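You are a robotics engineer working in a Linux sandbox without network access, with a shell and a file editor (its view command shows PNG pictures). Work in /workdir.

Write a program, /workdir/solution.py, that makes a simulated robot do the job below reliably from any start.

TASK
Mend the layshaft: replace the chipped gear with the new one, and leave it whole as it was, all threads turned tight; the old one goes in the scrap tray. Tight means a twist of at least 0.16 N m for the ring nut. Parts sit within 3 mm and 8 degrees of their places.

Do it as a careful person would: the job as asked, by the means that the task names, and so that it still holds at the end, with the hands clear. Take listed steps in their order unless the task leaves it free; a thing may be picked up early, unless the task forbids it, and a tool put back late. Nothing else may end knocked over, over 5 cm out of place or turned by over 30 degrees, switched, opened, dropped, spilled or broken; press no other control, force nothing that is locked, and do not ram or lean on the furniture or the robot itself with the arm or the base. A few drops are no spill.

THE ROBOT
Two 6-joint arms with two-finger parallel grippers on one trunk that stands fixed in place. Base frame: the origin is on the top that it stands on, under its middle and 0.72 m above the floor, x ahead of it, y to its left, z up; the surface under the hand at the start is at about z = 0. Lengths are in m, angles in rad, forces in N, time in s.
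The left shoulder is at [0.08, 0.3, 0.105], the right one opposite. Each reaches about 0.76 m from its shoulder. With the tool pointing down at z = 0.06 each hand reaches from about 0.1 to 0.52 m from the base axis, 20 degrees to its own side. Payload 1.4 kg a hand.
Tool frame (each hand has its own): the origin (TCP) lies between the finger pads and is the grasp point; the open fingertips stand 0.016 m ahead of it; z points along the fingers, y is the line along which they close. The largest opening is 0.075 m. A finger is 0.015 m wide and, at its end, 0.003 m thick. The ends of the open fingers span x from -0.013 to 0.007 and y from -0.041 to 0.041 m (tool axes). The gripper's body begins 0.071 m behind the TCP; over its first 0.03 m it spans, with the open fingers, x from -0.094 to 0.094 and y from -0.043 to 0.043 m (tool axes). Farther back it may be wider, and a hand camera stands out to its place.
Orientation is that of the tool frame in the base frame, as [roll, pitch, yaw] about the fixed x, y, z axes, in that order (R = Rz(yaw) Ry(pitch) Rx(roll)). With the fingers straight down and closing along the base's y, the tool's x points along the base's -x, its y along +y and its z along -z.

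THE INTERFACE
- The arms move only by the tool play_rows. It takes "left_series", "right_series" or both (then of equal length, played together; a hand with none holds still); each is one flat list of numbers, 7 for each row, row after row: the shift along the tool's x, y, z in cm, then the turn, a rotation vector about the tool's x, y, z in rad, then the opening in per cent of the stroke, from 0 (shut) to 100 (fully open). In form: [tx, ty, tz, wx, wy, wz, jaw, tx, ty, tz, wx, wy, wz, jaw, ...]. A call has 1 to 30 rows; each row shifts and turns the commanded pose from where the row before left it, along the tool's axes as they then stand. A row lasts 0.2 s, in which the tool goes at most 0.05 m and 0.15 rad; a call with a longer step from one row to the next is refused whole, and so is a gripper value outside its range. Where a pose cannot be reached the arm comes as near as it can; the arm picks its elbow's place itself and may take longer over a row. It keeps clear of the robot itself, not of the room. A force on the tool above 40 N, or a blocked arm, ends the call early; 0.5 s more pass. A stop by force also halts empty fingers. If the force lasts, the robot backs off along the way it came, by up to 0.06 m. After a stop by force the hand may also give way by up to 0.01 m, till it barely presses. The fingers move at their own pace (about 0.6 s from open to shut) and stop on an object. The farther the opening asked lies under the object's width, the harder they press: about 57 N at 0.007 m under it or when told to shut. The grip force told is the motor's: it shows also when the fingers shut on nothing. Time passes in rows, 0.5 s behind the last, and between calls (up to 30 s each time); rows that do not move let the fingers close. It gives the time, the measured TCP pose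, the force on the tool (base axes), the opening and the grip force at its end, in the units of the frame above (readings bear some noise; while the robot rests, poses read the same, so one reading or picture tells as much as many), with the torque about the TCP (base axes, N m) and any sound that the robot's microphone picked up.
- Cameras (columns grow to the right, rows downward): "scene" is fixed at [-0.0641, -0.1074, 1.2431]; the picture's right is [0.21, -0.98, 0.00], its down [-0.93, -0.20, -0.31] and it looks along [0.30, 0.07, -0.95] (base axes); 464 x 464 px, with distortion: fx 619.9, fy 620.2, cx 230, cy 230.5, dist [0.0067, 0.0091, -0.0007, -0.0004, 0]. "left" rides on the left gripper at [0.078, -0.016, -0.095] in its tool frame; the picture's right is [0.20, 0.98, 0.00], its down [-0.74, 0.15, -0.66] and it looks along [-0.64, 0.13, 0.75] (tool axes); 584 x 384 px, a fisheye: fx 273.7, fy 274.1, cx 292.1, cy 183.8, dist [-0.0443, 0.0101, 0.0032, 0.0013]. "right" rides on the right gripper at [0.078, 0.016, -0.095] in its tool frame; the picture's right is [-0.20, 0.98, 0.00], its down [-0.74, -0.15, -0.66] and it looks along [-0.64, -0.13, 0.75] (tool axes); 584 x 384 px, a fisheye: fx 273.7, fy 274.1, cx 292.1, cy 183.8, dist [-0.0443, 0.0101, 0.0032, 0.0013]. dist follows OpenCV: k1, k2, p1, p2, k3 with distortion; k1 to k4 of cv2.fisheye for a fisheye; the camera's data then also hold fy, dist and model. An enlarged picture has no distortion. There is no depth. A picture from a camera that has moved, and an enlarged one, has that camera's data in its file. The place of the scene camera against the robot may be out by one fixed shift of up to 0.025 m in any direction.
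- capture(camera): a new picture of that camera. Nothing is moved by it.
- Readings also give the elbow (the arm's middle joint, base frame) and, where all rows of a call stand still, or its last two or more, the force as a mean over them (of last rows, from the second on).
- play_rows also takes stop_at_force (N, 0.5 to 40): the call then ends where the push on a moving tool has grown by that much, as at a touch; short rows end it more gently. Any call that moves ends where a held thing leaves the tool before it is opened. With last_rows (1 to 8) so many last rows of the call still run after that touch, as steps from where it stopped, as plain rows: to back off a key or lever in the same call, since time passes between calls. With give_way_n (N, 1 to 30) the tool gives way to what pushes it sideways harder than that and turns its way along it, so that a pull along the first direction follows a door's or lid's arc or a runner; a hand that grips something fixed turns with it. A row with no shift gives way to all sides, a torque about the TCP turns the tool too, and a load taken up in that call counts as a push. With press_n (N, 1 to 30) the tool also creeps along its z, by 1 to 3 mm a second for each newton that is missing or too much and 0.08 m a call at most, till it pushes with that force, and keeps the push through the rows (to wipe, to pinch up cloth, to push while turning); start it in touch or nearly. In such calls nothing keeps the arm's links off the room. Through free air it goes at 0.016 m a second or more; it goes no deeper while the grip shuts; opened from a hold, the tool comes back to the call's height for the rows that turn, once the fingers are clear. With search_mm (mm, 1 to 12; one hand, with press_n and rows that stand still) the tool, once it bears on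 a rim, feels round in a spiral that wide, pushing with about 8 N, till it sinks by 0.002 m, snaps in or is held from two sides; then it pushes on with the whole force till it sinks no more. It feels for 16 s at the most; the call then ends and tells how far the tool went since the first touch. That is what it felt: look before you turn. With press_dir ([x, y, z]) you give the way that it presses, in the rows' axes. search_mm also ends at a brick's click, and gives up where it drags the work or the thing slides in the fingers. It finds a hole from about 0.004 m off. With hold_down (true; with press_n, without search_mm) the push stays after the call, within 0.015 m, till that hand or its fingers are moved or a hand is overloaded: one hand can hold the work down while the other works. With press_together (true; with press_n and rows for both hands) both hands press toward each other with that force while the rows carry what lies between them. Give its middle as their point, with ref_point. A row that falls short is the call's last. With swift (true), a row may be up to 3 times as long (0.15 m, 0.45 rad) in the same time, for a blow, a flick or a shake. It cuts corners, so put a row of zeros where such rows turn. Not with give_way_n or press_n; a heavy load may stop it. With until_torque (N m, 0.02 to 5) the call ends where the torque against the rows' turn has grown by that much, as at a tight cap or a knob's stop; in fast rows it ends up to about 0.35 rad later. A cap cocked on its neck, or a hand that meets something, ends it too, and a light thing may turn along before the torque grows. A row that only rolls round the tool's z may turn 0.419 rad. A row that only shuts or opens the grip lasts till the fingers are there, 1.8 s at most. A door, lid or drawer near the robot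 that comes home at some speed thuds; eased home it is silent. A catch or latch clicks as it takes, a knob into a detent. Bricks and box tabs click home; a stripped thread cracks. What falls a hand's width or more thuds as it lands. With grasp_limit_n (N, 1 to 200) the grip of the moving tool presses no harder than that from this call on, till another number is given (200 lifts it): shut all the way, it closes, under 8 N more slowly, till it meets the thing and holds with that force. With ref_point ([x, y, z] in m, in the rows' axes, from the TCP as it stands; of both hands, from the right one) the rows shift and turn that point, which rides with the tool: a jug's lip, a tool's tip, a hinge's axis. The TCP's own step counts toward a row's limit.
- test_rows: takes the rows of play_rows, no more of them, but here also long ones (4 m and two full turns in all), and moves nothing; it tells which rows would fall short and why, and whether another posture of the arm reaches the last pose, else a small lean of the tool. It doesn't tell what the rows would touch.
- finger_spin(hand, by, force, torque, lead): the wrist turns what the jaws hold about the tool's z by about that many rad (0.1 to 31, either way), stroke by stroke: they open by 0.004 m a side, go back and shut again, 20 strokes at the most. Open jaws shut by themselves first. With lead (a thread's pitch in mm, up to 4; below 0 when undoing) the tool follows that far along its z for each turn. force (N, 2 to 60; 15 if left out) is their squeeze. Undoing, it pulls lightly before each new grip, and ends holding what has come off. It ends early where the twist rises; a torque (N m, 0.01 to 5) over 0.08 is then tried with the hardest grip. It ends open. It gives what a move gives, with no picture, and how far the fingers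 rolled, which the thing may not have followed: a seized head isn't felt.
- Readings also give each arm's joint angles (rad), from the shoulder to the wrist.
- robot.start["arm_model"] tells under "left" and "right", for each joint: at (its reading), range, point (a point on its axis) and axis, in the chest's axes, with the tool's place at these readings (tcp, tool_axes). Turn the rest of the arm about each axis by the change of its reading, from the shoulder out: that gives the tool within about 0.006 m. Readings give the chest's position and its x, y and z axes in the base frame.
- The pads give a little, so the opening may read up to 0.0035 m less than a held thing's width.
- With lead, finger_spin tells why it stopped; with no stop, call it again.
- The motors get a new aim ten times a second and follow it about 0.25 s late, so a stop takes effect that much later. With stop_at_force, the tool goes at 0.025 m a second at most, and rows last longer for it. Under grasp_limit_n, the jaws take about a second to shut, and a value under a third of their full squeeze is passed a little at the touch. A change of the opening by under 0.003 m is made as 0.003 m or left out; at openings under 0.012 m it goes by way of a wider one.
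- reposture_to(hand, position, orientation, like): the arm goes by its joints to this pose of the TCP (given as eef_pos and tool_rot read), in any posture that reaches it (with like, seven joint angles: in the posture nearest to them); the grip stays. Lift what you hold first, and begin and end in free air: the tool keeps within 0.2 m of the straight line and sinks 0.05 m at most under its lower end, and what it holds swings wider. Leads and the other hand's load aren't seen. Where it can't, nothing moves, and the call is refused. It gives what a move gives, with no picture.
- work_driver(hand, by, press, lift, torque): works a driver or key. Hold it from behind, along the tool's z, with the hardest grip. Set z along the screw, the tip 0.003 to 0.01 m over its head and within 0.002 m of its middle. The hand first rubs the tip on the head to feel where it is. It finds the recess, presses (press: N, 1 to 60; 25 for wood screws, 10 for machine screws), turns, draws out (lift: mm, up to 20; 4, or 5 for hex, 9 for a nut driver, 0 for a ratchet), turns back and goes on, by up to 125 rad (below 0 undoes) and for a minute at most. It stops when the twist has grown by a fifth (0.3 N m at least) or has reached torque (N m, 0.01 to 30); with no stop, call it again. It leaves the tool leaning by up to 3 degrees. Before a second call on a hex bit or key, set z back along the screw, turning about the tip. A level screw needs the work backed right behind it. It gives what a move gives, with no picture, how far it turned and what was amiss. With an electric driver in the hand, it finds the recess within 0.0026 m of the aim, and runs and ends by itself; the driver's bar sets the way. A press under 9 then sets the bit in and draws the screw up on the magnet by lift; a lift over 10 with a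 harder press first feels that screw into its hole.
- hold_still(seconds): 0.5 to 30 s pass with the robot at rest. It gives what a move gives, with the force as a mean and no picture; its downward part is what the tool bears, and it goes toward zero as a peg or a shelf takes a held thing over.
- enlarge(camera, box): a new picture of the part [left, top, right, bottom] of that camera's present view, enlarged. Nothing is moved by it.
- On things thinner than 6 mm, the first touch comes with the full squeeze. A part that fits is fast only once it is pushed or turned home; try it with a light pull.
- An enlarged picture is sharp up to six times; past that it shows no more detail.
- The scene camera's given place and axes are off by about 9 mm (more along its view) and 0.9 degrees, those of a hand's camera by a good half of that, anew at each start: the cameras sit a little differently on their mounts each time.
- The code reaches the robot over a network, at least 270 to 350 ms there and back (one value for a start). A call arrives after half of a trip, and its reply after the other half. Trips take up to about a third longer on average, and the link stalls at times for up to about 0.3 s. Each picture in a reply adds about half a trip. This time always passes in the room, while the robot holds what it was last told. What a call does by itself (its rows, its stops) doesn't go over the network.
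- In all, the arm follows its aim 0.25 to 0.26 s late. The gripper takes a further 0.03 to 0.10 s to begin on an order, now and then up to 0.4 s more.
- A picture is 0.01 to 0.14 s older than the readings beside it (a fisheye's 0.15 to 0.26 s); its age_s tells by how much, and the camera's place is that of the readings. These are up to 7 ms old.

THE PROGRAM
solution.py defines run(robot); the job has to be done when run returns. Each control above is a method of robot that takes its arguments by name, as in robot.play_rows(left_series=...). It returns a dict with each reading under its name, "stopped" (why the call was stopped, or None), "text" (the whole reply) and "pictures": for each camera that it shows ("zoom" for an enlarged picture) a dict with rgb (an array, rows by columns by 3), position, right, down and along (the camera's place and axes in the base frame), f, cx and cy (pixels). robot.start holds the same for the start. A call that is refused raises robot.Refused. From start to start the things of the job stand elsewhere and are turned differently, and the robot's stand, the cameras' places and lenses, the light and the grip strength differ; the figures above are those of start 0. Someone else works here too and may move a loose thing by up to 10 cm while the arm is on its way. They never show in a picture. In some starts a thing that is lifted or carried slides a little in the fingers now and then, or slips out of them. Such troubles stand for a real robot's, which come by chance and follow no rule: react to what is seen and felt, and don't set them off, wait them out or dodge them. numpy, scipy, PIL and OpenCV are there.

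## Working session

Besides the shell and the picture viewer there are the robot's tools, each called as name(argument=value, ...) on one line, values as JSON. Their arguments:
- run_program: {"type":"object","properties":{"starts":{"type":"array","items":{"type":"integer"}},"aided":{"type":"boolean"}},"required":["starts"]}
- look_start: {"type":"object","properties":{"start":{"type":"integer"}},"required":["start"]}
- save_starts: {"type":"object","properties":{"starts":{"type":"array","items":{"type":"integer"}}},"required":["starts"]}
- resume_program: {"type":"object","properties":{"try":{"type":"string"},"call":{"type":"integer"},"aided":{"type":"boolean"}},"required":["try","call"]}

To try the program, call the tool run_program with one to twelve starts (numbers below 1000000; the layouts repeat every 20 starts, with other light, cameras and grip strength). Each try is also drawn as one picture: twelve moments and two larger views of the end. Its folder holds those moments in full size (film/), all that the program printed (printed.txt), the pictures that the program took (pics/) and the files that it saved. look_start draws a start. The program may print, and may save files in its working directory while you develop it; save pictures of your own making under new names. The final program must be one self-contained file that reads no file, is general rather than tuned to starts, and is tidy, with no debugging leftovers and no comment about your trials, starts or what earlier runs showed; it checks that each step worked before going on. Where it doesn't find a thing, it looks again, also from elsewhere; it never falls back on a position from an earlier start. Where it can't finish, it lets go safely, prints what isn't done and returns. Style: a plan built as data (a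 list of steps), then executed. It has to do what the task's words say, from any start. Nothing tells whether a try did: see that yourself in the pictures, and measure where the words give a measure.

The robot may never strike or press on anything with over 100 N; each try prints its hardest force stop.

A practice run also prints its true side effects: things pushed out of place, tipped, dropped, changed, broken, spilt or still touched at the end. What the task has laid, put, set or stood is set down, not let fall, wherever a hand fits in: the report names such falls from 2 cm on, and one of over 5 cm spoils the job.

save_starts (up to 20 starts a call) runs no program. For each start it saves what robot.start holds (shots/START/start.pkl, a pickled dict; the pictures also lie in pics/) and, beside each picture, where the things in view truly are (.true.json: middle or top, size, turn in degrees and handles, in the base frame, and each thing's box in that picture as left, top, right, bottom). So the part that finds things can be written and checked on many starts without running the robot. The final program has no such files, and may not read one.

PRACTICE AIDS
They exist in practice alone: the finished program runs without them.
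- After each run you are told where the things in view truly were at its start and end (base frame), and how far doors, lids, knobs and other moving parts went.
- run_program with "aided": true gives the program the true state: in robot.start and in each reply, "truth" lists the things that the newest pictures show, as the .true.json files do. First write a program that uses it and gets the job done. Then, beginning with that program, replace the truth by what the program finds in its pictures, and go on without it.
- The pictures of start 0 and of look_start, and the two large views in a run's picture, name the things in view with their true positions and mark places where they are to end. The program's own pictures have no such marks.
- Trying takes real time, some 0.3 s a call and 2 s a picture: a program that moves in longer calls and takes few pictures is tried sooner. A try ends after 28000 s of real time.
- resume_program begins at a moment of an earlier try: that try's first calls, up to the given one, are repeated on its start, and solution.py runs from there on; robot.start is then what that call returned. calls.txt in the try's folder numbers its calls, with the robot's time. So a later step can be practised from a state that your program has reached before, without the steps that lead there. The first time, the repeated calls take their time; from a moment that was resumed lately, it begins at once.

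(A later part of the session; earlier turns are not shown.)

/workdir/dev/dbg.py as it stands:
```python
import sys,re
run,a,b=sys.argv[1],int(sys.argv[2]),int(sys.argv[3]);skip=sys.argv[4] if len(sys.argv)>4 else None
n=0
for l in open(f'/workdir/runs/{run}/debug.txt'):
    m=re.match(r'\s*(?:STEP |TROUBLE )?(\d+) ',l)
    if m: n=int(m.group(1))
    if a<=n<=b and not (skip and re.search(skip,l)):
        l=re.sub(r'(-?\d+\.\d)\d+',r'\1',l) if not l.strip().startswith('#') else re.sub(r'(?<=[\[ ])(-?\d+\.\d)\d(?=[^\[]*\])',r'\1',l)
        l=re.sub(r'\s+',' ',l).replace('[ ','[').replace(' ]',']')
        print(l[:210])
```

```bash
cd /workdir; cat dev/p3_hand.py
```

```text
# ---------------------------------------------------------------- the arms

STROKE = 75 * MM
WORK_BOX = [172, 0, 412, 240]
CLEAR_HEIGHT = 138 * MM
JOINT_MARGIN = 0.03
PLAY = np.r_[[0.35 * MM] * 3, [0.12 * DEG] * 3]


class Link:
    """The robot with its newest readings."""

    def __init__(self, robot):
        self.robot, self.readings = robot, robot.start

    def call(self, control, **arguments):
        try:
            self.readings = {**self.readings, **getattr(self.robot, control)(**arguments)}
        except self.robot.Refused as refusal:
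            raise Trouble(f"{control} was refused: {refusal}") from refusal
        return self.readings


class Hand:
    """One arm, moved by the true pose of its tool in the shaft's frame."""

    def __init__(self, link, side):
        self.link, self.side = link, side
        self.sign = 1 if side == "left" else -1
        start = link.robot.start
        self.chain = Chain(start["arm_model"][side], np.array(start["chest position"]))
        told = pose(start[side + "_eef_pos"],
                    Rotation.from_euler("xyz", start[side + "_tool_rot"]).as_matrix())
        self.lens = View(start["pictures"][side])
        self.told_mount = inverse(told) @ self.lens.told
        self.jaw = STROKE
        self.aim = self.home = self.joints
        self.load, self.held = None, None
        self.uncalibrate()

    def uncalibrate(self):
        self.base, self.mount, self.doubt = np.eye(4), self.told_mount, 4 * DEG
        self.offsets, self.tip, self.fix = np.zeros(6), np.zeros(3), np.zeros(6)

    def read(self, name):
        return np.array(self.link.readings[f"{self.side}_{name}"])

    @property
    def joints(self):
        return self.read("joint angles")[Chain.JOINTS]

    @property
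    def width(self):
        return float(self.read("width"))

    @property
    def tool(self):
        return self.tool_at(self.joints)

    @property
    def camera(self):
        return self.tool @ self.mount

    @property
    def foot(self):
        return apply(self.base, self.chain.points[0]) * [1, 1, 0]

    def tool_at(self, joints):
        frame = self.base @ self.chain.forward(joints + self.offsets) @ pose(self.tip)
        return displaced(frame, self.fix)

    def bearing(self, position):
        """The direction from the arm's foot to a position."""
        away = np.asarray(position) - self.foot
        return np.arctan2(away[1], away[0])

    def facing(self, position):
        """The yaw for work at a position: outward, or aside where the camera would meet the arm."""
        distance = np.linalg.norm((position - self.foot)[:2])
        return self.bearing(position) - self.sign * np.arccos(min(1.0, distance / 0.235))

    def solve(self, goal, margin=0.0):
        """Joint readings for a tool pose; None if it is out of reach."""
        seed = self.chain.home.copy()
        outward = self.bearing(goal[:3, 3])
        seed[0] = self.chain.axes[0, 2] * wrap(outward - heading(self.base @ pose(
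            rotation=pointing(0))))
        seed[5] = self.chain.axes[5, 2] * wrap(heading(goal) - outward)
        joints = self.chain.solve(
            inverse(self.base) @ displaced(goal, -self.fix) @ pose(-self.tip), seed)
        camera_to_foot = np.linalg.norm((apply(goal, self.mount[:3, 3]) - self.foot)[:2])
        if joints is None or joints[2] < 0.3 + 4 * margin or camera_to_foot < 0.085 + margin / 2:
            return None
        low, high = self.chain.limits.T
        both = np.array([joints, joints - self.offsets])
        return both[1] if np.minimum(both - low, high - both).min() > margin + self.doubt else None

    def reaches(self, *goals):
        return all(self.solve(goal, JOINT_MARGIN) is not None for goal in goals)

    def rows(self, path):
        """Rows that lead through these joint angles, with the present opening."""
        rows, opening = [], float(np.clip(100 * self.jaw / STROKE, 0, 100))
        for start, end in zip(path, path[1:]):
            for pieces in range(1, 100):
                frames = [self.chain.forward(q) for q in np.linspace(start, end, pieces + 1)]
                steps = [inverse(a) @ b for a, b in zip(frames, frames[1:])]
                steps = np.array([np.r_[s[:3, 3] * 100, turn_vector(s[:3, :3])] for s in steps])
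                if (np.linalg.norm(steps.reshape(-1, 2, 3), axis=2) < [4.5, 0.145]).all():
                    break
            rows += [np.round(step, 6).tolist() + [opening] for step in steps]
        return rows

    def play(self, path, **options):
        """Follows a path of joint angles; gives the reason if the robot stopped short."""
        rows, stopped = self.rows(path), None
        for first in range(0, len(rows), 30):
            series = {self.side + "_series": sum(rows[first:first + 30], [])}
            stopped = self.link.call("play_rows", **series, **options)["stopped"]
            if stopped:
                break
        self.aim, tool = path[-1], self.tool
        if np.linalg.norm((self.tool_at(self.aim) - tool)[:3, 3]) > 14 * MM:
            stopped = stopped or "fell short"
        if stopped:
            passed = np.vstack([np.linspace(a, b, 6) for a, b in zip(path, path[1:])])
            self.aim = min(passed, key=lambda joints: np.linalg.norm(
                difference(self.tool_at(joints), tool) * [1, 1, 1, 0.1, 0.1, 0.1]))
        if self.load and not self.grips(self.load):
            part, self.load = self.load, None
            part.lose(self.tool_at(path[0]) @ self.held)
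            raise Trouble(f"the {part.name} slipped out of the fingers")
        return stopped

    def move(self, *goals, pace=30 * MM, bound=False, **options):
        """Goes straight from goal to goal, by pace in each row.

        A free hand starts from where it is, which takes out its lag. One that is bound to
        the work starts from where it was last sent, so that its push does not add up.
        """
        path = [self.aim if bound else self.joints]
        frame = self.tool_at(path[0])
        for goal in goals:
            gap = difference(goal, frame)
            pieces = int(max(np.linalg.norm(gap[:3]) / pace, np.linalg.norm(gap[3:]) / 0.13)) + 1
            stops = [self.solve(displaced(frame, gap * (k + 1) / pieces)) for k in range(pieces)]
            if stops[-1] is None:
                raise Trouble(f"the {self.side} hand does not reach a pose")
            path += [joints for joints in stops if joints is not None]
            frame = goal
        return self.play(path, **options)

    def aloft(self, tool, height=CLEAR_HEIGHT):
        """This pose with the fingertips at least so high, leaning as the wrist needs."""
        tips = tool @ pose(UP * TIP_AHEAD)
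        tips[2, 3] = max(tips[2, 3], height)
        for margin, extra in product((JOINT_MARGIN, 0), np.arange(0, 61, 2) * DEG):
            raised = tips @ twist([0, 0, 0, 0, -extra, 0]) @ pose(-UP * TIP_AHEAD)
            if self.solve(raised, margin) is not None:
                return raised
        raise Trouble(f"the {self.side} hand cannot be raised there")

    def travel(self, goal):
        """Goes up, across and down to the goal."""
        over = [self.aloft(self.tool), self.aloft(goal)]
        if np.linalg.norm((goal - self.tool)[:2, 3]) < 20 * MM:
            over = []
        if self.move(*over, goal):
            raise Trouble(f"the {self.side} hand was stopped on its way")

    def feel(self, goal):
        """Goes up or down to the goal, or till it touches something.

        The joints' friction can pass for a touch, so a stop counts only if going on gains nothing.
        """
        for count in range(8):
            before = self.tool[2, 3]
            if not self.move(goal, pace=3 * MM, bound=True, stop_at_force=13):
                return
            if count and abs(self.tool[2, 3] - before) < 0.8 * MM:
                return

    def settle(self, goal):
        """Takes out what lag is left, where it is more than the joints' friction explains."""
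        for _ in range(2):
            if np.linalg.norm(difference(goal, self.tool)[:3]) > 2 * MM:
                self.move(goal)

    def descend(self, goal):
        """Lines the open fingers up over the goal and lowers them to it."""
        self.settle(self.aloft(at_height(goal, self.tool[2, 3]), 0))
        self.move(self.aloft(shifted(goal, UP * 16 * MM), 0), pace=10 * MM)
        self.feel(goal)
        if np.linalg.norm((goal - self.tool)[:3, 3]) > 6 * MM:
            raise Trouble(f"the {self.side} hand is held up on its way down")

    def set_jaw(self, width, **options):
        self.jaw = min(width, STROKE)
        self.play([self.aim, self.aim], **options)

    def grips(self, part):
        return abs(self.width - part.diameter + MM) < 4 * MM

    def look(self, box=None):
        if box is None:
            return View(self.link.call("capture", camera=self.side)["pictures"][self.side])
        return View(self.link.call("enlarge", camera=self.side, box=box)["pictures"]["zoom"])

    def look_at(self, point, radius):
        """An enlarged picture of what lies within this radius of a point."""
        point = apply(inverse(self.camera), point)
        half = int(np.clip(self.lens.focal[0] * radius / np.linalg.norm(point), 40, 150))
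        last = np.array(self.lens.image.shape[1::-1]) - 2 * half
        corner = np.clip(self.lens.project(point) - half, 0, last).astype(int)
        return self.look([*corner.tolist(), *(corner + 2 * half).tolist()])

    def believe(self, camera):
        """Takes this camera pose as the true one here and near by."""
        self.fix = np.zeros(6)
        self.fix = difference(camera @ inverse(self.mount), self.tool)

    def sight(self):
        """Takes out the joints' play by a picture of the plate, where enough of that shows."""
        self.fix = np.zeros(6)
        expected = self.camera
        for box in (WORK_BOX, None):
            view = self.look(box)
            camera = locate_camera(view, expected)
            if camera is not None:
                self.believe(fit_plate(view, camera, (2, 2, 1),
                                       lambda moved: difference(moved, expected) / PLAY)[1])
                return

    def calibrate(self, sightings):
        """Fits the joints' zeros and the arm's place to the sightings of the plate."""
        base = self.base
        spread = np.r_[[3 * DEG] * 6, 30 * MM, 30 * MM, MM, 5 * DEG, [MM] * 3]
        noise = np.r_[[0.7 * MM] * 3, [0.25 * DEG] * 3]

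        def adopt(x):
            self.offsets, self.base, self.tip = x[:6], upright(x[6:9], x[9]) @ base, x[10:]
            self.base[2, 3], self.fix = x[8], np.zeros(6)

        def residuals(x):
            adopt(x)
            return np.concatenate([difference(camera @ inverse(self.mount), self.tool_at(joints))
                                   / noise for _, joints, camera in sightings] + [x / spread])

        fit = least_squares(residuals, np.zeros(13), x_scale=spread, loss="soft_l1", f_scale=2)
        adopt(fit.x)
        self.doubt = 0.0
        return np.sqrt(np.mean(fit.fun[:-13] ** 2))
```

```bash
cd /workdir; sed -n 1,420p dev/p4_job.py
```

```text
# ---------------------------------------------------------------- gripping

PLAINLY_ALIKE = 0.42
GRIP_FORCE = 40
HARDEST_GRIP = 200
PAD = 13 * MM
WAIST = 6 * MM
ASKEW = 12 * DEG
MAT_TOP = 14 * MM
BOARD_BACK = 150 * MM
CLEATS = np.array([[72, 20], [20, 82]]) * MM
CLEAT_TOP = 20 * MM
MAT_SPOTS = ((10, 170), (10, 240), (-60, 170), (75, 205), (-25, 305), (45, 305), (-60, 240))
BOARD_SPOTS = product((10, 80, -60), (-140, -210, -280))
SPOTS = ([np.r_[np.multiply(spot, MM), MAT_TOP] for spot in MAT_SPOTS]
         + [np.r_[np.multiply(spot, MM), BOARD_TOP] for spot in BOARD_SPOTS])
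LOOKOUTS = np.array(list(product((60, -70), range(-280, 281, 140)))) * MM
LEANS = np.arange(0, 33, 2) * DEG
THREAD_START = 121.5 * MM
THREAD_PITCH = 1.25 * MM
SWING = np.linspace(-60, 60, 19) * DEG
TIGHT = 0.22


def gripping(frame, yaw, lean):
    """The tool's pose for holding a part by its rim, the fingertips just over its foot."""
    rotation = pointing(yaw, lean)
    rise = (TIP_AHEAD - PAD) * (np.cos(lean) - 1) + 6 * MM * np.sin(lean)
    return pose(apply(frame, UP * WAIST) + UP * rise - rotation @ (UP * PAD), rotation)


def gripper_hull(opening):
    """Points on the outside of the fingers and the gripper's body."""
    finger = np.array([[-5, 3, 16], [6, 3, 16], [-15, 7, 3], [7, 7, 3], [-30, 14, -24], [7, 14, -24]])
    finger = finger * MM + [0, opening / 2, 0]
    body = np.array(list(product(np.linspace(-94, 94, 9), (-50, -25, 0, 25, 50), (-71, -101))))
    return np.vstack([finger, finger * [1, -1, 1], body * MM])


def distance_to_block(points, frame, half_sides, rounding, top):
    beyond = np.abs(apply(inverse(frame), points)[:, :2]) - half_sides
    aside = np.linalg.norm(np.maximum(beyond, 0), axis=1) - rounding
    return np.hypot(np.maximum(aside, 0), np.maximum(points[:, 2] - top, 0))


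def tilt(frame):
    return np.arccos(np.clip(frame[2, 2], -1, 1))


def on_shaft(frame):
    return np.linalg.norm(frame[:2, 3]) < 6 * MM


def seated(part):
    return np.linalg.norm(part.frame[:3, 3] - UP * part.seat) < 2.2 * MM and tilt(part.frame) < 4 * DEG


def resting(hand, part, held, position):
    """The pose of a held part at a position that suits the wrist; on the shaft, in mesh.

    A part that is held askew is brought as near to level as the hand can lean.
    """
    tool = inverse(held)
    ahead, _, down = turn(-UP * heading(tool)) @ tool[:3, 2]
    lean = np.arctan2(ahead, -down)
    slant = 0.0 if on_shaft(pose(position)) else lean - np.clip(lean, -24 * DEG, 36 * DEG)
    yaw = hand.facing(position) - heading(tool)
    if part.teeth and on_shaft(pose(position)):
        yaw -= wrap(yaw - SPLINE_YAW, SPLINE_PITCH)
    tipped = turn(UP * (yaw + heading(tool))) @ turn([0, slant, 0]) @ turn(-UP * heading(tool))
    return pose(position + UP * abs(np.sin(slant)) * part.diameter / 2, tipped)


def leeway(hand, grip):
    """Poses round a grip that the hand has to reach as well."""
    if on_shaft(grip @ pose(UP * PAD)):
        raised = at_height(grip, CLEAR_HEIGHT + TIP_AHEAD + 2 * MM)
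        return [raised, raised @ twist([0, 0, 0, 0, 3 * DEG, 0])]
    outward = unit((grip[:3, 3] - hand.foot) * [1, 1, 0]) * 15 * MM
    return [shifted(grip, outward + UP * z * MM) for z in (-12, 35)]


# ---------------------------------------------------------------- the job

class Job:
    """What is known of the bench, and the steps that work on it."""

    def __init__(self, robot):
        link = Link(robot)
        self.hands = {side: Hand(link, side) for side in ("left", "right")}
        self.parts = layshaft_parts()
        self.parts["new gear"].lose(pose([0, -PLATE_HALF[1] - 50 * MM, 0]))
        self.tray = None
        self.blocked = []
        self.busy = None

    def use(self, hand):
        """Sends the other hand home before this one works."""
        if self.busy is not hand:
            self.park()
        self.busy = hand
        return hand

    def park(self):
        if self.busy is not None:
            self.busy.jaw = STROKE
            self.busy.travel(self.busy.tool_at(self.busy.home))
            self.busy = None

    def nearest_hand(self, position):
        return min(self.hands.values(), key=lambda hand: np.linalg.norm(hand.foot[:2] - position[:2]))

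    # Looking

    def examine(self, hand, part, guess, reach=8 * MM, depth=3 * MM, tilts=(0,)):
        """The part's pose from a close look at where it is thought to be, or None."""
        view = hand.look_at(apply(guess, UP * part.height / 2), part.diameter / 2 + reach + 4 * MM)
        camera = hand.camera
        ray = unit(guess[:3, 3] - camera[:3, 3])
        guesses = [displaced(guess, np.r_[ray * step, hand.tool[:3, 1] * angle])
                   for step in np.arange(-depth, depth + MM, 3 * MM) for angle in tilts]
        score, frame = find_part(view, camera, part, guesses, reach)
        least = ALIKE if on_shaft(guess) or hand.load else PLAINLY_ALIKE
        return frame if score > least else None

    def examine_lump(self, hand, part, middle):
        """The pose of the part, lying any way round near this point, or None."""
        view = hand.look_at(middle, part.diameter / 2 + 24 * MM)
        guesses = attitudes(part, middle, hand.camera[:3, 3])
        _, rough = find_part(view, hand.camera, part, guesses, 18 * MM, part.diameter / 55)
        return self.examine(hand, part, rough, 4 * MM, 15 * MM)

    def lookouts(self, near, hand=None):
        """Pictures of the bench: first of the place near, then of all others."""
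        for spot in sorted([near[:2], *LOOKOUTS], key=lambda spot: np.linalg.norm(spot - near[:2])):
            looker = hand or self.nearest_hand(spot)
            away = np.r_[spot, 0] - looker.foot
            distance = np.linalg.norm(away)
            if distance < 0.55:
                tips = looker.foot + unit(away) * np.clip(distance - 0.04, 0.18, 0.38) + UP * 0.14
                view_pose = pose(tips, pointing(looker.facing(tips), 4 * DEG))
                self.use(looker).travel(looker.aloft(view_pose @ pose(-UP * TIP_AHEAD)))
                yield looker, looker.look(), np.r_[spot, 0]

    def search_shaft(self, part):
        """The part's pose on the shaft, looked for from its seat upward, or None."""
        hand = self.use(self.nearest_hand(np.zeros(3)))
        hand.travel(hand.aloft(gripping(pose(UP * SHAFT_TOP), hand.bearing(np.zeros(3)), 0)))
        hand.sight()
        for z in np.arange(part.seat, SHAFT_TOP + 5 * MM, 8 * MM):
            frame = self.examine(hand, part, upright(UP * z, SPLINE_YAW))
            if frame is not None and on_shaft(frame):
                return frame
        return None

    def plausible(self, part, point, eye):
        """Tells whether something seen at this point can be the part, not a thing already known."""
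        sight = np.linspace(point, eye, 60)
        misled = sum(np.linalg.norm(point - miss) < 15 * MM for miss in part.misses)
        return (point[0] < BOARD_BACK + 40 * MM and abs(point[1]) < 0.45 and misled < 3 and
                all(distance_to_block(sight, *block).min() > 0 for block in self.round_things(part)))

    def candidates(self, hand, view, part, near):
        """Close looks at the likeliest places in a picture of the bench."""
        camera, eye = hand.camera, hand.camera[:3, 3]
        flat = spot_flat(view, camera, part, near)
        for guess in [guess for guess in flat if self.plausible(part, guess[:3, 3], eye)][:3]:
            yield self.examine(hand, part, guess, depth=9 * MM)
        lumps = spot_lumps(view, camera, part, near)
        for middle in [middle for middle in lumps if self.plausible(part, middle, eye)][:3]:
            yield self.examine_lump(hand, part, middle)

    def search_bench(self, part):
        """The pose of a part that lies loose, or None."""
        for hand, view, spot in self.lookouts(part.last_seen[:3, 3]):
            for frame in self.candidates(hand, view, part, spot):
                if frame is not None and self.plausible(part, frame[:3, 3], hand.camera[:3, 3]):
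                    return frame
        return None

    def locate(self, name):
        """The part of that name, searched for if its place is not known, and laid flat if need be."""
        part = self.parts[name]
        if part.frame is None and np.linalg.norm(part.last_seen[:2, 3]) < part.diameter:
            part.frame = self.search_shaft(part)
        if part.frame is None:
            part.frame = self.search_bench(part)
        if part.frame is None:
            raise Trouble(f"the {name} is nowhere to be seen")
        if tilt(part.frame) > ASKEW and not on_shaft(part.frame):
            self.lay_by(self.fetch(part, self.free_spots(part)))
        return part

    def search_tray(self, hand=None):
        """The middle of the tray's floor, from a new look."""
        near = self.tray[:3, 3] if self.tray is not None else self.hands["right"].foot * [-0.1, 0.7, 0]
        for looker, view, spot in self.lookouts(near, hand):
            tray = find_tray(view, looker.camera, spot)
            if tray is not None:
                self.tray = tray
                return tray[:3, 3] + UP * TRAY_FLOOR
        raise Trouble("the scrap tray is nowhere to be seen")

    def in_tray(self, part):
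        place = apply(inverse(self.tray), part.frame[:3, 3])
        return (np.abs(place[:2]) < TRAY_HALF - 20 * MM).all() and place[2] < TRAY_FLOOR + 14 * MM

    def confirm(self, hand, part, guess):
        """Takes a close look at a part that is not held, and notes where it is."""
        if on_shaft(guess):
            hand.sight()
        part.frame = self.examine(hand, part, guess, 12 * MM, 6 * MM)
        if part.frame is None:
            part.lose(guess)
            part.misses.append(guess[:3, 3])
            raise Trouble(f"the {part.name} is not where it should be")

    def regard(self, hand):
        """Measures how the part sits in the fingers; tells whether it was seen."""
        part, guess = hand.load, hand.tool @ hand.held
        frame = self.examine(hand, part, guess, 5 * MM)
        if frame is None:
            frame = self.examine(hand, part, guess, 12 * MM, 6 * MM, np.arange(-24, 25, 8) * DEG)
        if frame is not None:
            part.frame, hand.held = frame, inverse(hand.tool) @ frame
        return frame is not None

    # Handling

    def round_things(self, part):
        """The shaft with its stack and the loose parts other than this one, as blocks."""
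        return [(np.eye(4), 0, 29 * MM, SHAFT_TOP)] + [
            (pose(other.frame[:3, 3] * [1, 1, 0]), 0, other.diameter / 2, other.frame[2, 3] + other.height)
            for other in self.parts.values()
            if other is not part and other.frame is not None and not on_shaft(other.frame)]

    def obstacles(self, part):
        """All that stands on the board but this part, as blocks."""
        tray = [] if self.tray is None else [(self.tray, TRAY_HALF, 0, TRAY_RIM)]
        cleats = [(np.eye(4), half_sides, 0, CLEAT_TOP) for half_sides in CLEATS]
        return [(np.eye(4), PLATE_HALF, 0, PLATE_TOP), *cleats, *tray, *self.round_things(part)]

    def clearance(self, tool, part):
        """How far the gripper, open for this part, stays from all that is not right under it."""
        points = apply(tool, gripper_hull(part.diameter + 14 * MM))
        under = apply(tool, [UP * PAD]) * [1, 1, 0]
        to_leaflet = (max(BOARD_BACK, under[0, 0] + 10 * MM) + points[:, 2] / 2 - points[:, 0]).min()
        return min([to_leaflet] + [distance_to_block(points, *block).min() for block in self.obstacles(part)
                                   if distance_to_block(under, *block)[0] > 0])

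    def free_spots(self, part):
        """The places on the mat, then on the board, that have room for the part."""
        blocks = self.obstacles(part) + [(pose(spot * [1, 1, 0]), 0, 25 * MM, 1) for spot in self.blocked]
        return [spot for spot in SPOTS
                if all(distance_to_block(spot[None], *block)[0] > 42 * MM for block in blocks)]

    def can_lay(self, hand, part, held, position):
        """Tells whether the hand can bring a part that it holds so to this position."""
        grip = resting(hand, part, held, position) @ inverse(held)
        return hand.reaches(grip, *leeway(hand, grip)) and self.clearance(grip, part) > 5 * MM

    def choose_grip(self, part, positions):
        """The hand, yaw and lean that best take the part from its place to one of the positions."""
        options, place = [], part.frame[:3, 3]
        for hand, lean, roll in product(self.hands.values(), LEANS, np.arange(-100, 101, 10) * DEG):
            yaw = hand.bearing(place) + roll
            start = gripping(part.frame, yaw, lean)
            clearance = self.clearance(start, part)
            if clearance > 0 and abs(start[:3, 1] @ part.frame[:3, 2]) < 0.1:
                held = inverse(start) @ part.frame
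                end = resting(hand, part, held, positions[0]) @ inverse(held)
                stretch = max(np.linalg.norm((tool[:3, 3] - hand.foot)[:2]) for tool in (start, end))
                cost = (lean + 0.1 * abs(roll) + 0.4 * abs(wrap(heading(end) - hand.facing(end[:3, 3])))
                        + 40 * max(0, 15 * MM - clearance) + 10 * max(0, stretch - 0.43)
                        + 2 * DEG * (hand is not self.busy))
                options.append((cost, hand, yaw, lean, start, held))
        for _, hand, yaw, lean, start, held in sorted(options, key=lambda option: option[0]):
            if hand.reaches(start, *leeway(hand, start)) and any(
                    self.can_lay(hand, part, held, position) for position in positions):
                return hand, yaw, lean
        raise Trouble(f"no hand reaches both the {part.name} and its place")

    def fetch(self, part, positions):
        """Takes a part from wherever it is, in a grip fit for one of the positions; gives the hand."""
        hand, yaw, lean = self.choose_grip(part, positions)
        self.use(hand).jaw = STROKE
        grip = gripping(part.frame, yaw, lean)
        mounted = on_shaft(part.frame)
        hand.travel(hand.aloft(grip) if mounted else shifted(grip, UP * 30 * MM))
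        self.confirm(hand, part, part.frame)
        grip = gripping(pose(UP * part.frame[2, 3]) if mounted else part.frame, yaw, lean)
        hand.jaw = min(part.diameter + 14 * MM, STROKE)
        hand.descend(grip)
        hand.settle(grip)
        hand.set_jaw(0, grasp_limit_n=GRIP_FORCE)
        if not hand.grips(part):
            raise Trouble(f"the fingers missed the {part.name}")
        hand.load, hand.held = part, inverse(hand.tool) @ part.frame
        if mounted:
            self.slide(hand, at_height(grip @ hand.held, CLEAR_HEIGHT - 2 * MM))
        else:
            hand.move(shifted(grip, UP * 25 * MM), pace=8 * MM, bound=True)
        if not self.regard(hand):
            raise Trouble(f"the {part.name} is not seen in the fingers")
        return hand

    def slide(self, hand, goal):
        """Takes the held part along the shaft to the goal, rocking it where it catches."""
        part, grip = hand.load, inverse(hand.held)
        way = np.sign(goal[2, 3] - (hand.tool @ hand.held)[2, 3])
        for rocking in (1.0, 1.5, 2.0, 2.5, 3.0, 0):
            hand.feel(shifted(goal, UP * way * 2 * MM) @ grip)
            z = (hand.tool @ hand.held)[2, 3]
            if way * (goal[2, 3] - z) < 1.8 * MM:
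                return
            phases = np.linspace(0, 4 * np.pi, 25)
            sizes = rocking * np.sin(phases / 4)
            hand.move(*(displaced(at_height(goal, z + way * 2.5 * MM), np.r_[
                size * MM * np.cos(phase), size * MM * np.sin(phase), 0, 0, 0,
                size * 4 * DEG * np.sin(phase / 2) * bool(part.teeth)]) @ grip
                for size, phase in zip(sizes, phases)), bound=True)
        raise Trouble(f"the {part.name} catches on the shaft")

    def release(self, hand):
        """Opens the fingers, draws them up and looks how the part was left."""
        part, hand.load = hand.load, None
        guess = hand.tool @ hand.held
        part.lose(guess)
        hand.set_jaw(part.diameter + 10 * MM)
        tool = hand.tool_at(hand.aim)
        hand.move(hand.aloft(tool) if on_shaft(guess) else shifted(tool, UP * 30 * MM),
                  pace=10 * MM, bound=True)
        hand.set_jaw(STROKE)
        self.confirm(hand, part, guess)

    def set_down(self, hand, position):
        """Lowers the held part, level, till it touches, and lets go."""
        part = hand.load
        hand.travel(resting(hand, part, hand.held, position + UP * 32 * MM) @ inverse(hand.held))
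        self.regard(hand)
        goal = resting(hand, part, hand.held, position) @ inverse(hand.held)
        hand.settle(at_height(goal, hand.tool[2, 3]))
        hand.feel(shifted(goal, -UP * 12 * MM))
        if hand.tool[2, 3] > goal[2, 3] + 9 * MM:
            self.blocked.append(position)
            raise Trouble(f"something lies where the {part.name} was to go")
        self.release(hand)

    def put_on(self, part, z):
        """Fetches a part, lines it up over the shaft and lets it down to the height z."""
        hand = self.fetch(part, [UP * part.seat])
        hover = SHAFT_TOP + 6 * MM
        goal = resting(hand, part, hand.held, UP * hover)
        hand.travel(hand.aloft(goal @ inverse(hand.held)))
        for _ in range(4):
            hand.sight()
            if not self.regard(hand):
                raise Trouble(f"the {part.name} is not seen in the fingers")
            goal = resting(hand, part, hand.held, UP * hover)
            if (np.abs(difference(goal, part.frame)) < [MM, MM, 2.5 * MM, DEG, DEG, 2 * DEG]).all():
                break
            hand.move(goal @ inverse(hand.held), pace=3 * MM)
        self.slide(hand, at_height(goal, z))
        self.release(hand)

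    def stance(self, nut):
        """Brings a hand over the nut; gives it and its pose for any height and roll."""
        for lean, hand in product(LEANS, self.hands.values()):
            def grip(z, roll):
                return gripping(pose(UP * z), hand.bearing(np.zeros(3)) + roll, lean)
            if hand.reaches(*(grip(SHAFT_TOP + 2 * MM, roll) for roll in SWING[::9])):
                self.use(hand).jaw = nut.diameter + 10 * MM
                hand.travel(hand.aloft(grip(nut.seat, 0)))
                self.confirm(hand, nut, nut.frame)
                hand.descend(grip(max(nut.frame[2, 3], nut.seat), 0))
                return hand, grip
        raise Trouble(f"no hand can turn the {nut.name}")

    def stroke(self, hand, grip, nut, rolls, look, press=0.0, **options):
        """Takes the nut anew and turns it through these rolls; gives the reason of a stop."""
        if hand.jaw == 0:
            hand.set_jaw(nut.diameter + 10 * MM)
        z, roll = nut.frame[2, 3], wrap(heading(hand.tool) - hand.bearing(np.zeros(3)))
        hand.move(*(grip(z, back) for back in np.linspace(roll, rolls[0], len(SWING))), pace=5 * MM)
        if look:
            self.confirm(hand, nut, nut.frame)
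            z = max(nut.frame[2, 3], nut.seat)
        hand.settle(grip(z, rolls[0]))
        hand.set_jaw(0, grasp_limit_n=HARDEST_GRIP)
        if not hand.grips(nut):
            raise Trouble(f"the fingers missed the {nut.name}")
        hand.held = inverse(hand.tool) @ pose(UP * z)
        heights = np.maximum(z + THREAD_PITCH * (rolls - rolls[0]) / (2 * np.pi), nut.seat)
        nut.frame = pose(UP * heights[-1])
        return hand.move(*map(grip, heights - press, rolls), bound=True, **options)

    def lay_by(self, hand):
        """Takes the held part off the shaft, if it is on it, and lays it on a free place."""
        part, frame = hand.load, hand.tool @ hand.held
        if on_shaft(frame) and frame[2, 3] < SHAFT_TOP + 3 * MM:
            self.slide(hand, at_height(frame, CLEAR_HEIGHT - 2 * MM))
        for spot in self.free_spots(part):
            if self.can_lay(hand, part, hand.held, spot):
                return self.set_down(hand, spot)
        raise Trouble(f"there is no free place for the {part.name}")

    def let_go(self):
        """Lays down what the working hand holds and draws the hand up, open."""
        hand = self.busy
        if hand is None:
            return
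        for _ in range(3):
            if hand.load:
                attempt(self.lay_by, hand)
        if hand.load:
            hand.feel(at_height(hand.tool, TIP_AHEAD))
            attempt(self.release, hand)
        hand.set_jaw(max(hand.jaw, hand.width + 12 * MM))
        hand.move(hand.aloft(hand.tool), pace=10 * MM)
```

```bash
cd /workdir; sed -n '421,$p' dev/p4_job.py; cat dev/x_common.py; cat dev/build.sh
```

```text
        hand.set_jaw(STROKE)

    # The steps; each goes on from whatever state it meets

    def survey(self, side):
        """Finds the plate with one hand and calibrates that arm and its camera on it."""
        hand = self.use(self.hands[side])
        hand.uncalibrate()
        hand.set_jaw(STROKE)

        def sighting(roll, height, box):
            yaw = hand.bearing(np.zeros(3)) + roll * DEG * hand.sign
            hand.move(hand.aloft(pose(UP * height * MM, pointing(yaw)) @ pose(-UP * TIP_AHEAD)))
            view = hand.look(box)
            camera = locate_camera(view, hand.camera)
            if camera is not None and box:
                camera = anchor_camera(view, camera, self.parts["ring nut"])
            if camera is None:
                return None
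            hand.believe(camera)
            return view, hand.joints, camera

        for x, y, yaw in ((0.25, 0.16, -55), (0.2, 0.1, -25), (0.3, 0.18, -80)):
            hand.base = np.eye(4)
            hand.travel(pose([x, y * hand.sign, 0.2], pointing(yaw * DEG * hand.sign, 18 * DEG)))
            plate = find_plate(hand.look(), hand.camera, (0.25, 0))
            if plate is not None:
                hand.base = inverse(plate)
                if sighting(0, 170, None):
                    break
        else:
            raise Trouble("the shaft's plate is not in sight")
        sightings = list(filter(None, (sighting(roll, height, WORK_BOX) for roll, height in (
            (0, 160), (50, 155), (25, 144), (-25, 144), (-50, 155), (0, 140)))))
        if len(sightings) < 4:
            raise Trouble("the shaft's plate is seen too poorly")
        hand.mount, agreeing = fit_mount([view for view, *_ in sightings], hand.mount, hand.width)
        if agreeing < 0.3 or hand.calibrate(sightings) > 2.5:
            raise Trouble(f"the {side} arm's pictures and readings do not agree")

    def unscrew(self, name):
        """Turns the nut till a light pull lifts it, and lays it on the mat."""
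        nut = self.locate(name)
        if not on_shaft(nut.frame):
            return
        hand, grip = self.stance(nut)
        for count in range(36):
            self.stroke(hand, grip, nut, SWING, look=count % 3 == 2)
            z, before = nut.frame[2, 3], hand.tool[2, 3]
            if z > THREAD_START - 1.5 * MM:
                hand.move(grip(z + 4.5 * MM, SWING[-1]), pace=2 * MM, bound=True)
                if hand.tool[2, 3] - before > 2.8 * MM:
                    break
                hand.move(grip(z, SWING[-1]), bound=True)
        else:
            raise Trouble(f"the {name} does not come off")
        hand.load = nut
        hand.feel(hand.aloft(grip(z, SWING[-1])))
        self.regard(hand)
        self.lay_by(hand)

    def set_aside(self, name):
        part = self.locate(name)
        if on_shaft(part.frame):
            self.lay_by(self.fetch(part, self.free_spots(part)))

    def scrap(self, name):
        part, floor = self.locate(name), self.search_tray()
        if not self.in_tray(part):
            hand = self.fetch(part, [floor])
            self.set_down(hand, self.search_tray(hand))
            self.search_tray(hand)
            if not self.in_tray(part):
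                raise Trouble(f"the {name} does not lie in the tray")

    def mount(self, name):
        part = self.locate(name)
        if not seated(part):
            self.put_on(part, part.seat)
        if not seated(part):
            raise Trouble(f"the {name} does not sit in its place")

    def screw_on(self, name):
        """Runs the nut down its thread till it resists a new grip with more than the twist asked."""
        nut = self.locate(name)
        if not on_shaft(nut.frame):
            self.put_on(nut, THREAD_START + 0.5 * MM)
        hand, grip = self.stance(nut)
        running = [0.0]
        for count in range(40):
            press = 2 * MM * (nut.frame[2, 3] > THREAD_START - 1.5 * MM)
            if not self.stroke(hand, grip, nut, -SWING, count % 3 == 2, press, until_torque=TIGHT):
                running.append(hand.read("wrist_torque")[2])
                continue
            self.stroke(hand, grip, nut, -SWING[:3], look=True)
            if hand.read("wrist_torque")[2] - np.median(running) > TIGHT:
                break
        else:
            raise Trouble(f"the {name} does not get tight")
        hand.load = nut
        self.release(hand)
        if not seated(nut):
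            self.unscrew(name)
            raise Trouble(f"the {name} jammed short of its seat")


PLAN = [
    (Job.survey, "right"),
    (Job.survey, "left"),
    (Job.unscrew, "ring nut"),
    (Job.set_aside, "bearing"),
    (Job.set_aside, "small gear"),
    (Job.set_aside, "spacer"),
    (Job.scrap, "chipped gear"),
    (Job.mount, "new gear"),
    (Job.mount, "spacer"),
    (Job.mount, "small gear"),
    (Job.mount, "bearing"),
    (Job.screw_on, "ring nut"),
]
ATTEMPTS = 8


def attempt(action, *arguments):
    """Tells whether the action worked, and prints why if it did not."""
    try:
        action(*arguments)
    except Trouble as trouble:
        print(f"{action.__name__}: {trouble}")
        return False
    return True


def run(robot):
    job = Job(robot)
    for number, (step, subject) in enumerate(PLAN):
        for _ in range(ATTEMPTS):
            if attempt(step, job, subject):
                break
            attempt(job.let_go)
        else:
            print("Not done:", "; ".join(f"{step.__name__} {subject}" for step, subject in PLAN[number:]))
            break
    attempt(job.park)


import pickle, os, sys, traceback, builtins, time
DBG=[]
def dprint(*a): DBG.append(' '.join(str(x) for x in a))
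np.set_printoptions(precision=2,suppress=True,linewidth=200)
K=np.array([1e3,1e3,1e3,1/DEG,1/DEG,1/DEG])
LOG=[];NCALL=[0]
def rec(tag,hand,view,**kw):
    LOG.append(dict(tag=tag,call=NCALL[0],side=hand.side,q=hand.joints,width=hand.width,cam=hand.camera,mount=hand.mount,rgb=view.image.astype(np.uint8),focal=view.focal,centre=view.centre,fisheye=view.fisheye,truth=hand.link.readings.get('truth'),**kw))
def say(tag,hand,st=None):
    T=hand.tool
    dprint('  ',NCALL[0],tag,hand.side[0],'p',(T@pose(UP*TIP_AHEAD))[:3,3]*1e3,'yaw %.0f ln %.0f'%(heading(T)/DEG,180-tilt(T)/DEG),'q4 %.2f'%hand.joints[3],'lag',difference(hand.tool_at(hand.aim),T)*K,'F',hand.read('force'),'Mz',hand.read('wrist_torque')[2],'w %.1f'%(hand.width*1e3),hand.read('grasp_force'),(st or '')[:110],hand.link.readings.get('sound') or '')
_call=Link.call
def call(self,control,**a):
    NCALL[0]+=1;return _call(self,control,**a)
Link.call=call
_play=Hand.play
def play(self,path,**o):
    st='EXC'
    try:
        st=_play(self,path,**o);return st
    finally:
        f=sys._getframe(1);names=[]
        while f and len(names)<3: names.append(f.f_code.co_name);f=f.f_back
        say('/'.join(n for n in names[::-1] if n!='move'),self,st or (self.link.readings.get('stopped') if st=='EXC' else None))
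Hand.play=play
_look=Hand.look
def look(self,box=None):
    v=_look(self,box);f=sys._getframe(1)
    if f.f_code.co_name=='look_at': f=f.f_back
    rec(f.f_code.co_name,self,v,part=getattr(f.f_locals.get('part'),'name',None),guess=f.f_locals.get('guess'));return v
Hand.look=look
_ps=per_side;SIDES=[None]
def per_side(p,h):
    SIDES[0]=_ps(p,h);return SIDES[0]
_lc=locate_camera
def locate_camera(view,camera):
    c=_lc(view,camera);dprint('    #%d plate'%(len(LOG)-1),SIDES[0],'FAILED' if c is None else difference(c,camera)*K);LOG[-1]['fit']=c;return c
_fm=fit_mount
def fit_mount(v,m,w):
    m2,ok=_fm(v,m,w);dprint('    mount',difference(m2,m)*K,'%.2f'%ok);return m2,ok
_cal=Hand.calibrate
def calibrate(self,s):
    r=_cal(self,s);dprint('    calib %.2f'%r,self.offsets/DEG,self.tip*1e3,self.base[:3,3]*1e3);return r
Hand.calibrate=calibrate
_find=find_part
def find_part(view,camera,part,guesses,*a):
    s,W=_find(view,camera,part,guesses,*a);d=LOG[-1];f=inverse(camera)@W;d['found']=(s,f)
    T=d['truth'] or [];sh=[t for t in T if t['name']=='splined shaft'];nm={'bearing':'shaft bearing','spacer':'bronze spacer'}.get(part.name,part.name)
    if sh: ORIGIN[:]=sh[0]['centre'][:2]
    tr=[(np.r_[np.array(t['centre'][:2])-ORIGIN,t['centre'][2]-part.height/2]*1e3,t['yaw'],t['tilt']) for t in T if t['name']==nm and t['centre'][2]!=.063]
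    dprint('    #%d %s %.2f'%(len(LOG)-1,part.name,s),W[:3,3]*1e3,'tilt',W[:2,2]/DEG,'yaw %.1f'%(heading(W)/DEG),'in tool',(d['mount']@f)[:3,3]*1e3,'true',*(tr[0] if tr else ()));return s,W
ORIGIN=np.zeros(2)
_ft=find_tray
def find_tray(v,c,n):
    t=_ft(v,c,n);dprint('    #%d tray'%(len(LOG)-1),None if t is None else (t[:2,3]*1e3,round(heading(t)/DEG)),'true',[((np.array(q['centre'][:2])-ORIGIN)*1e3,q['yaw']) for q in LOG[-1]['truth'] or [] if q['name']=='scrap tray' and 'centre' in q]);return t
STATES={}
def snapshot(job):
    links=[h.link for h in job.hands.values()]
    for h in job.hands.values(): h.link=None
    def plain(o): return o
    d=dict(last={n:p.last_seen for n,p in job.parts.items()},hands={s:{**{k:v for k,v in h.__dict__.items() if k not in('chain','lens','load')},'chain':h.chain.__dict__,'lens':h.lens.__dict__,'load':h.load and h.load.name} for s,h in job.hands.items()},parts={n:p.frame for n,p in job.parts.items()},rest={k:v for k,v in job.__dict__.items() if k not in('hands','parts','busy')},busy=job.busy and job.busy.side)
    STATES[NCALL[0]]=pickle.dumps(d)
    for h,l in zip(job.hands.values(),links): h.link=l
def dump():
    open('debug.txt','w').write('\n'.join(DBG)+'\n')
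    pickle.dump(LOG,open('log.pkl','wb'));pickle.dump(STATES,open('state.pkl','wb'))
def restore(robot,run,call):
    d=pickle.loads(pickle.load(open(f'/workdir/runs/{run}/state.pkl','rb'))[call]);NCALL[0]=call
    job=Job.__new__(Job);link=Link(robot);job.parts=layshaft_parts();job.hands={}
    for n,f in d['parts'].items(): job.parts[n].frame=f;job.parts[n].last_seen=d['last'][n]
    for s,v in d['hands'].items():
        h=Hand.__new__(Hand);h.__dict__.update(v);h.link=link;h.load=job.parts.get(v['load'])
        h.chain=Chain.__new__(Chain);h.chain.__dict__.update(v['chain']);h.lens=View.__new__(View);h.lens.__dict__.update(v['lens']);job.hands[s]=h
    job.__dict__.update(d['rest']);job.busy=job.hands.get(d['busy']);return job
JOB=[None]
def attempt(action,*arguments):
    job=getattr(action,'__self__',None) or arguments[0]
    snapshot(job);dprint('STEP',NCALL[0],action.__name__,*arguments[1:],'cpu %.0f'%time.process_time(),'t',job.hands['left'].link.readings['time'])
    try:
        action(*arguments)
    except Trouble as trouble:
        dprint('TROUBLE',NCALL[0],trouble);print(NCALL[0],action.__name__,*arguments[1:],':',trouble);return False
    return True
_run=run
def run(robot):
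    try: _run(robot)
    finally: dprint('END',NCALL[0]);print('calls',NCALL[0],'pics',len(LOG),'cpu %.0f'%time.process_time());dump()
def resume(robot,name,call,first):
    job=restore(robot,name,call)
    global Job,PLAN
    PLAN=PLAN[first:];real=Job;Job=lambda r:job
    try: _run(robot)
    finally: Job=real;dprint('END',NCALL[0]);dump()
cd /workdir; cat dev/p1_geo.py dev/p2_vis.py dev/p2b_parts.py dev/p3_hand.py dev/p4_job.py dev/x_common.py "$@" > solution.py
```

```bash
cd /workdir; cat dev/t17.py dev/lg.py dev/ed.py; ls runs | tail -15; python3 dev/dbg.py 022_start17 0 1000 | grep -n -i "tray" | head -40
```

```text
exec(open('/workdir/dev/lg.py').read())
L=getlog(sys.argv[1]);idx=[int(a) for a in sys.argv[3:]]
ims=[]
for i in idx:
    im=L[i]['rgb'].copy()
    if im.shape[1]>600: im=cv2.resize(im,None,fx=584/im.shape[1],fy=584/im.shape[1],interpolation=cv2.INTER_AREA)
    if im.shape[0]>400: im=cv2.resize(im,None,fx=384/im.shape[0],fy=384/im.shape[0],interpolation=cv2.INTER_AREA)
    cv2.putText(im,f"{i} {L[i]['tag']}",(5,15),0,.5,(255,255,0));ims.append(im)
show(ims,int(sys.argv[2]))
import pickle,sys,glob,json,time
exec(open('/workdir/dev/p1_geo.py').read()+open('/workdir/dev/p2_vis.py').read()+open('/workdir/dev/p2b_parts.py').read())
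np.set_printoptions(precision=2,suppress=True,linewidth=200)
K=np.array([1e3,1e3,1e3,1/DEG,1/DEG,1/DEG])
def getlog(run):
    L=pickle.load(open(f'/workdir/runs/{run}/log.pkl','rb'))
    for d in L:
        v=View.__new__(View);v.image=d['rgb'].astype(np.float32);v.focal=d['focal'];v.centre=d['centre'];v.fisheye=d['fisheye'];d['v']=v
    return L
def draw(v,uv,col=(255,0,255),s=1,im=None):
    if im is None: im=cv2.resize(v.image.astype(np.uint8),None,fx=s,fy=s,interpolation=cv2.INTER_CUBIC)
    for u in uv:
        if np.isfinite(u).all():
            x,y=np.round((u+.5)*s-.5).astype(int)
            if 0<=x<im.shape[1] and 0<=y<im.shape[0]: im[y:y+(s>1)+1,x:x+(s>1)+1]=col
    return im
def show(ims,cols=3,name='/workdir/m0.png'):
    ims=[np.nan_to_num(i).astype(np.uint8) for i in ims]
    h=max(i.shape[0] for i in ims);w=max(i.shape[1] for i in ims)
    ims=[np.pad(i if i.ndim==3 else i[...,None].repeat(3,2),((0,h-i.shape[0]),(0,w-i.shape[1]),(0,0))) for i in ims]
    cols=min(cols,len(ims))
    while len(ims)%cols: ims.append(ims[0]*0)
    cv2.imwrite(name,np.vstack([np.hstack(ims[i:i+cols]) for i in range(0,len(ims),cols)])[...,::-1])
def sub(path,pairs):
    s=open(path).read()
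    for a,b in pairs:
        assert s.count(a)==1,(path,a,s.count(a))
        s=s.replace(a,b)
    open(path,'w').write(s)
def between(path,a,b,new):
    s=open(path).read();i=s.index(a);j=s.index(b,i);open(path,'w').write(s[:i]+new+s[j:])
P1,P2,P2B,P3,P4,XC=('/workdir/dev/'+n+'.py' for n in('p1_geo','p2_vis','p2b_parts','p3_hand','p4_job','x_common'))
020_start2
020_start4
020_start6
020_start9
021_start9
022_start10
022_start11
022_start12
022_start14
022_start16
022_start17
022_start18
022_start21
022_start4
022_start7
225: #48 tray None true [(array([20., -290.]), -90.0)] 
227: #49 tray (array([16.8, -292.0]), 85) true [(array([20., -290.]), -90.0)] 
238: #53 tray None true [(array([20., -290.]), -90.0)] 
240: #54 tray None true [(array([20., -290.]), -90.0)] 
242: #55 tray (array([33.4, -302.3]), 1) true [(array([20., -290.]), -90.0)] 
253: #58 tray None true [(array([21., -292.]), -90.0)] 
255: #59 tray None true [(array([21., -292.]), -90.0)] 
257: #60 tray None true [(array([21., -292.]), -90.0)] 
259: #61 tray None true [(array([21., -292.]), -90.0)] 
261: #62 tray (array([23.6, -295.5]), 88) true [(array([21., -292.]), -90.0)] 
```

```bash
cd /workdir; python3 dev/t17.py 022_start17 3 48 49 53 54 55 58 59 60 62
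```

```text
(no output)
```

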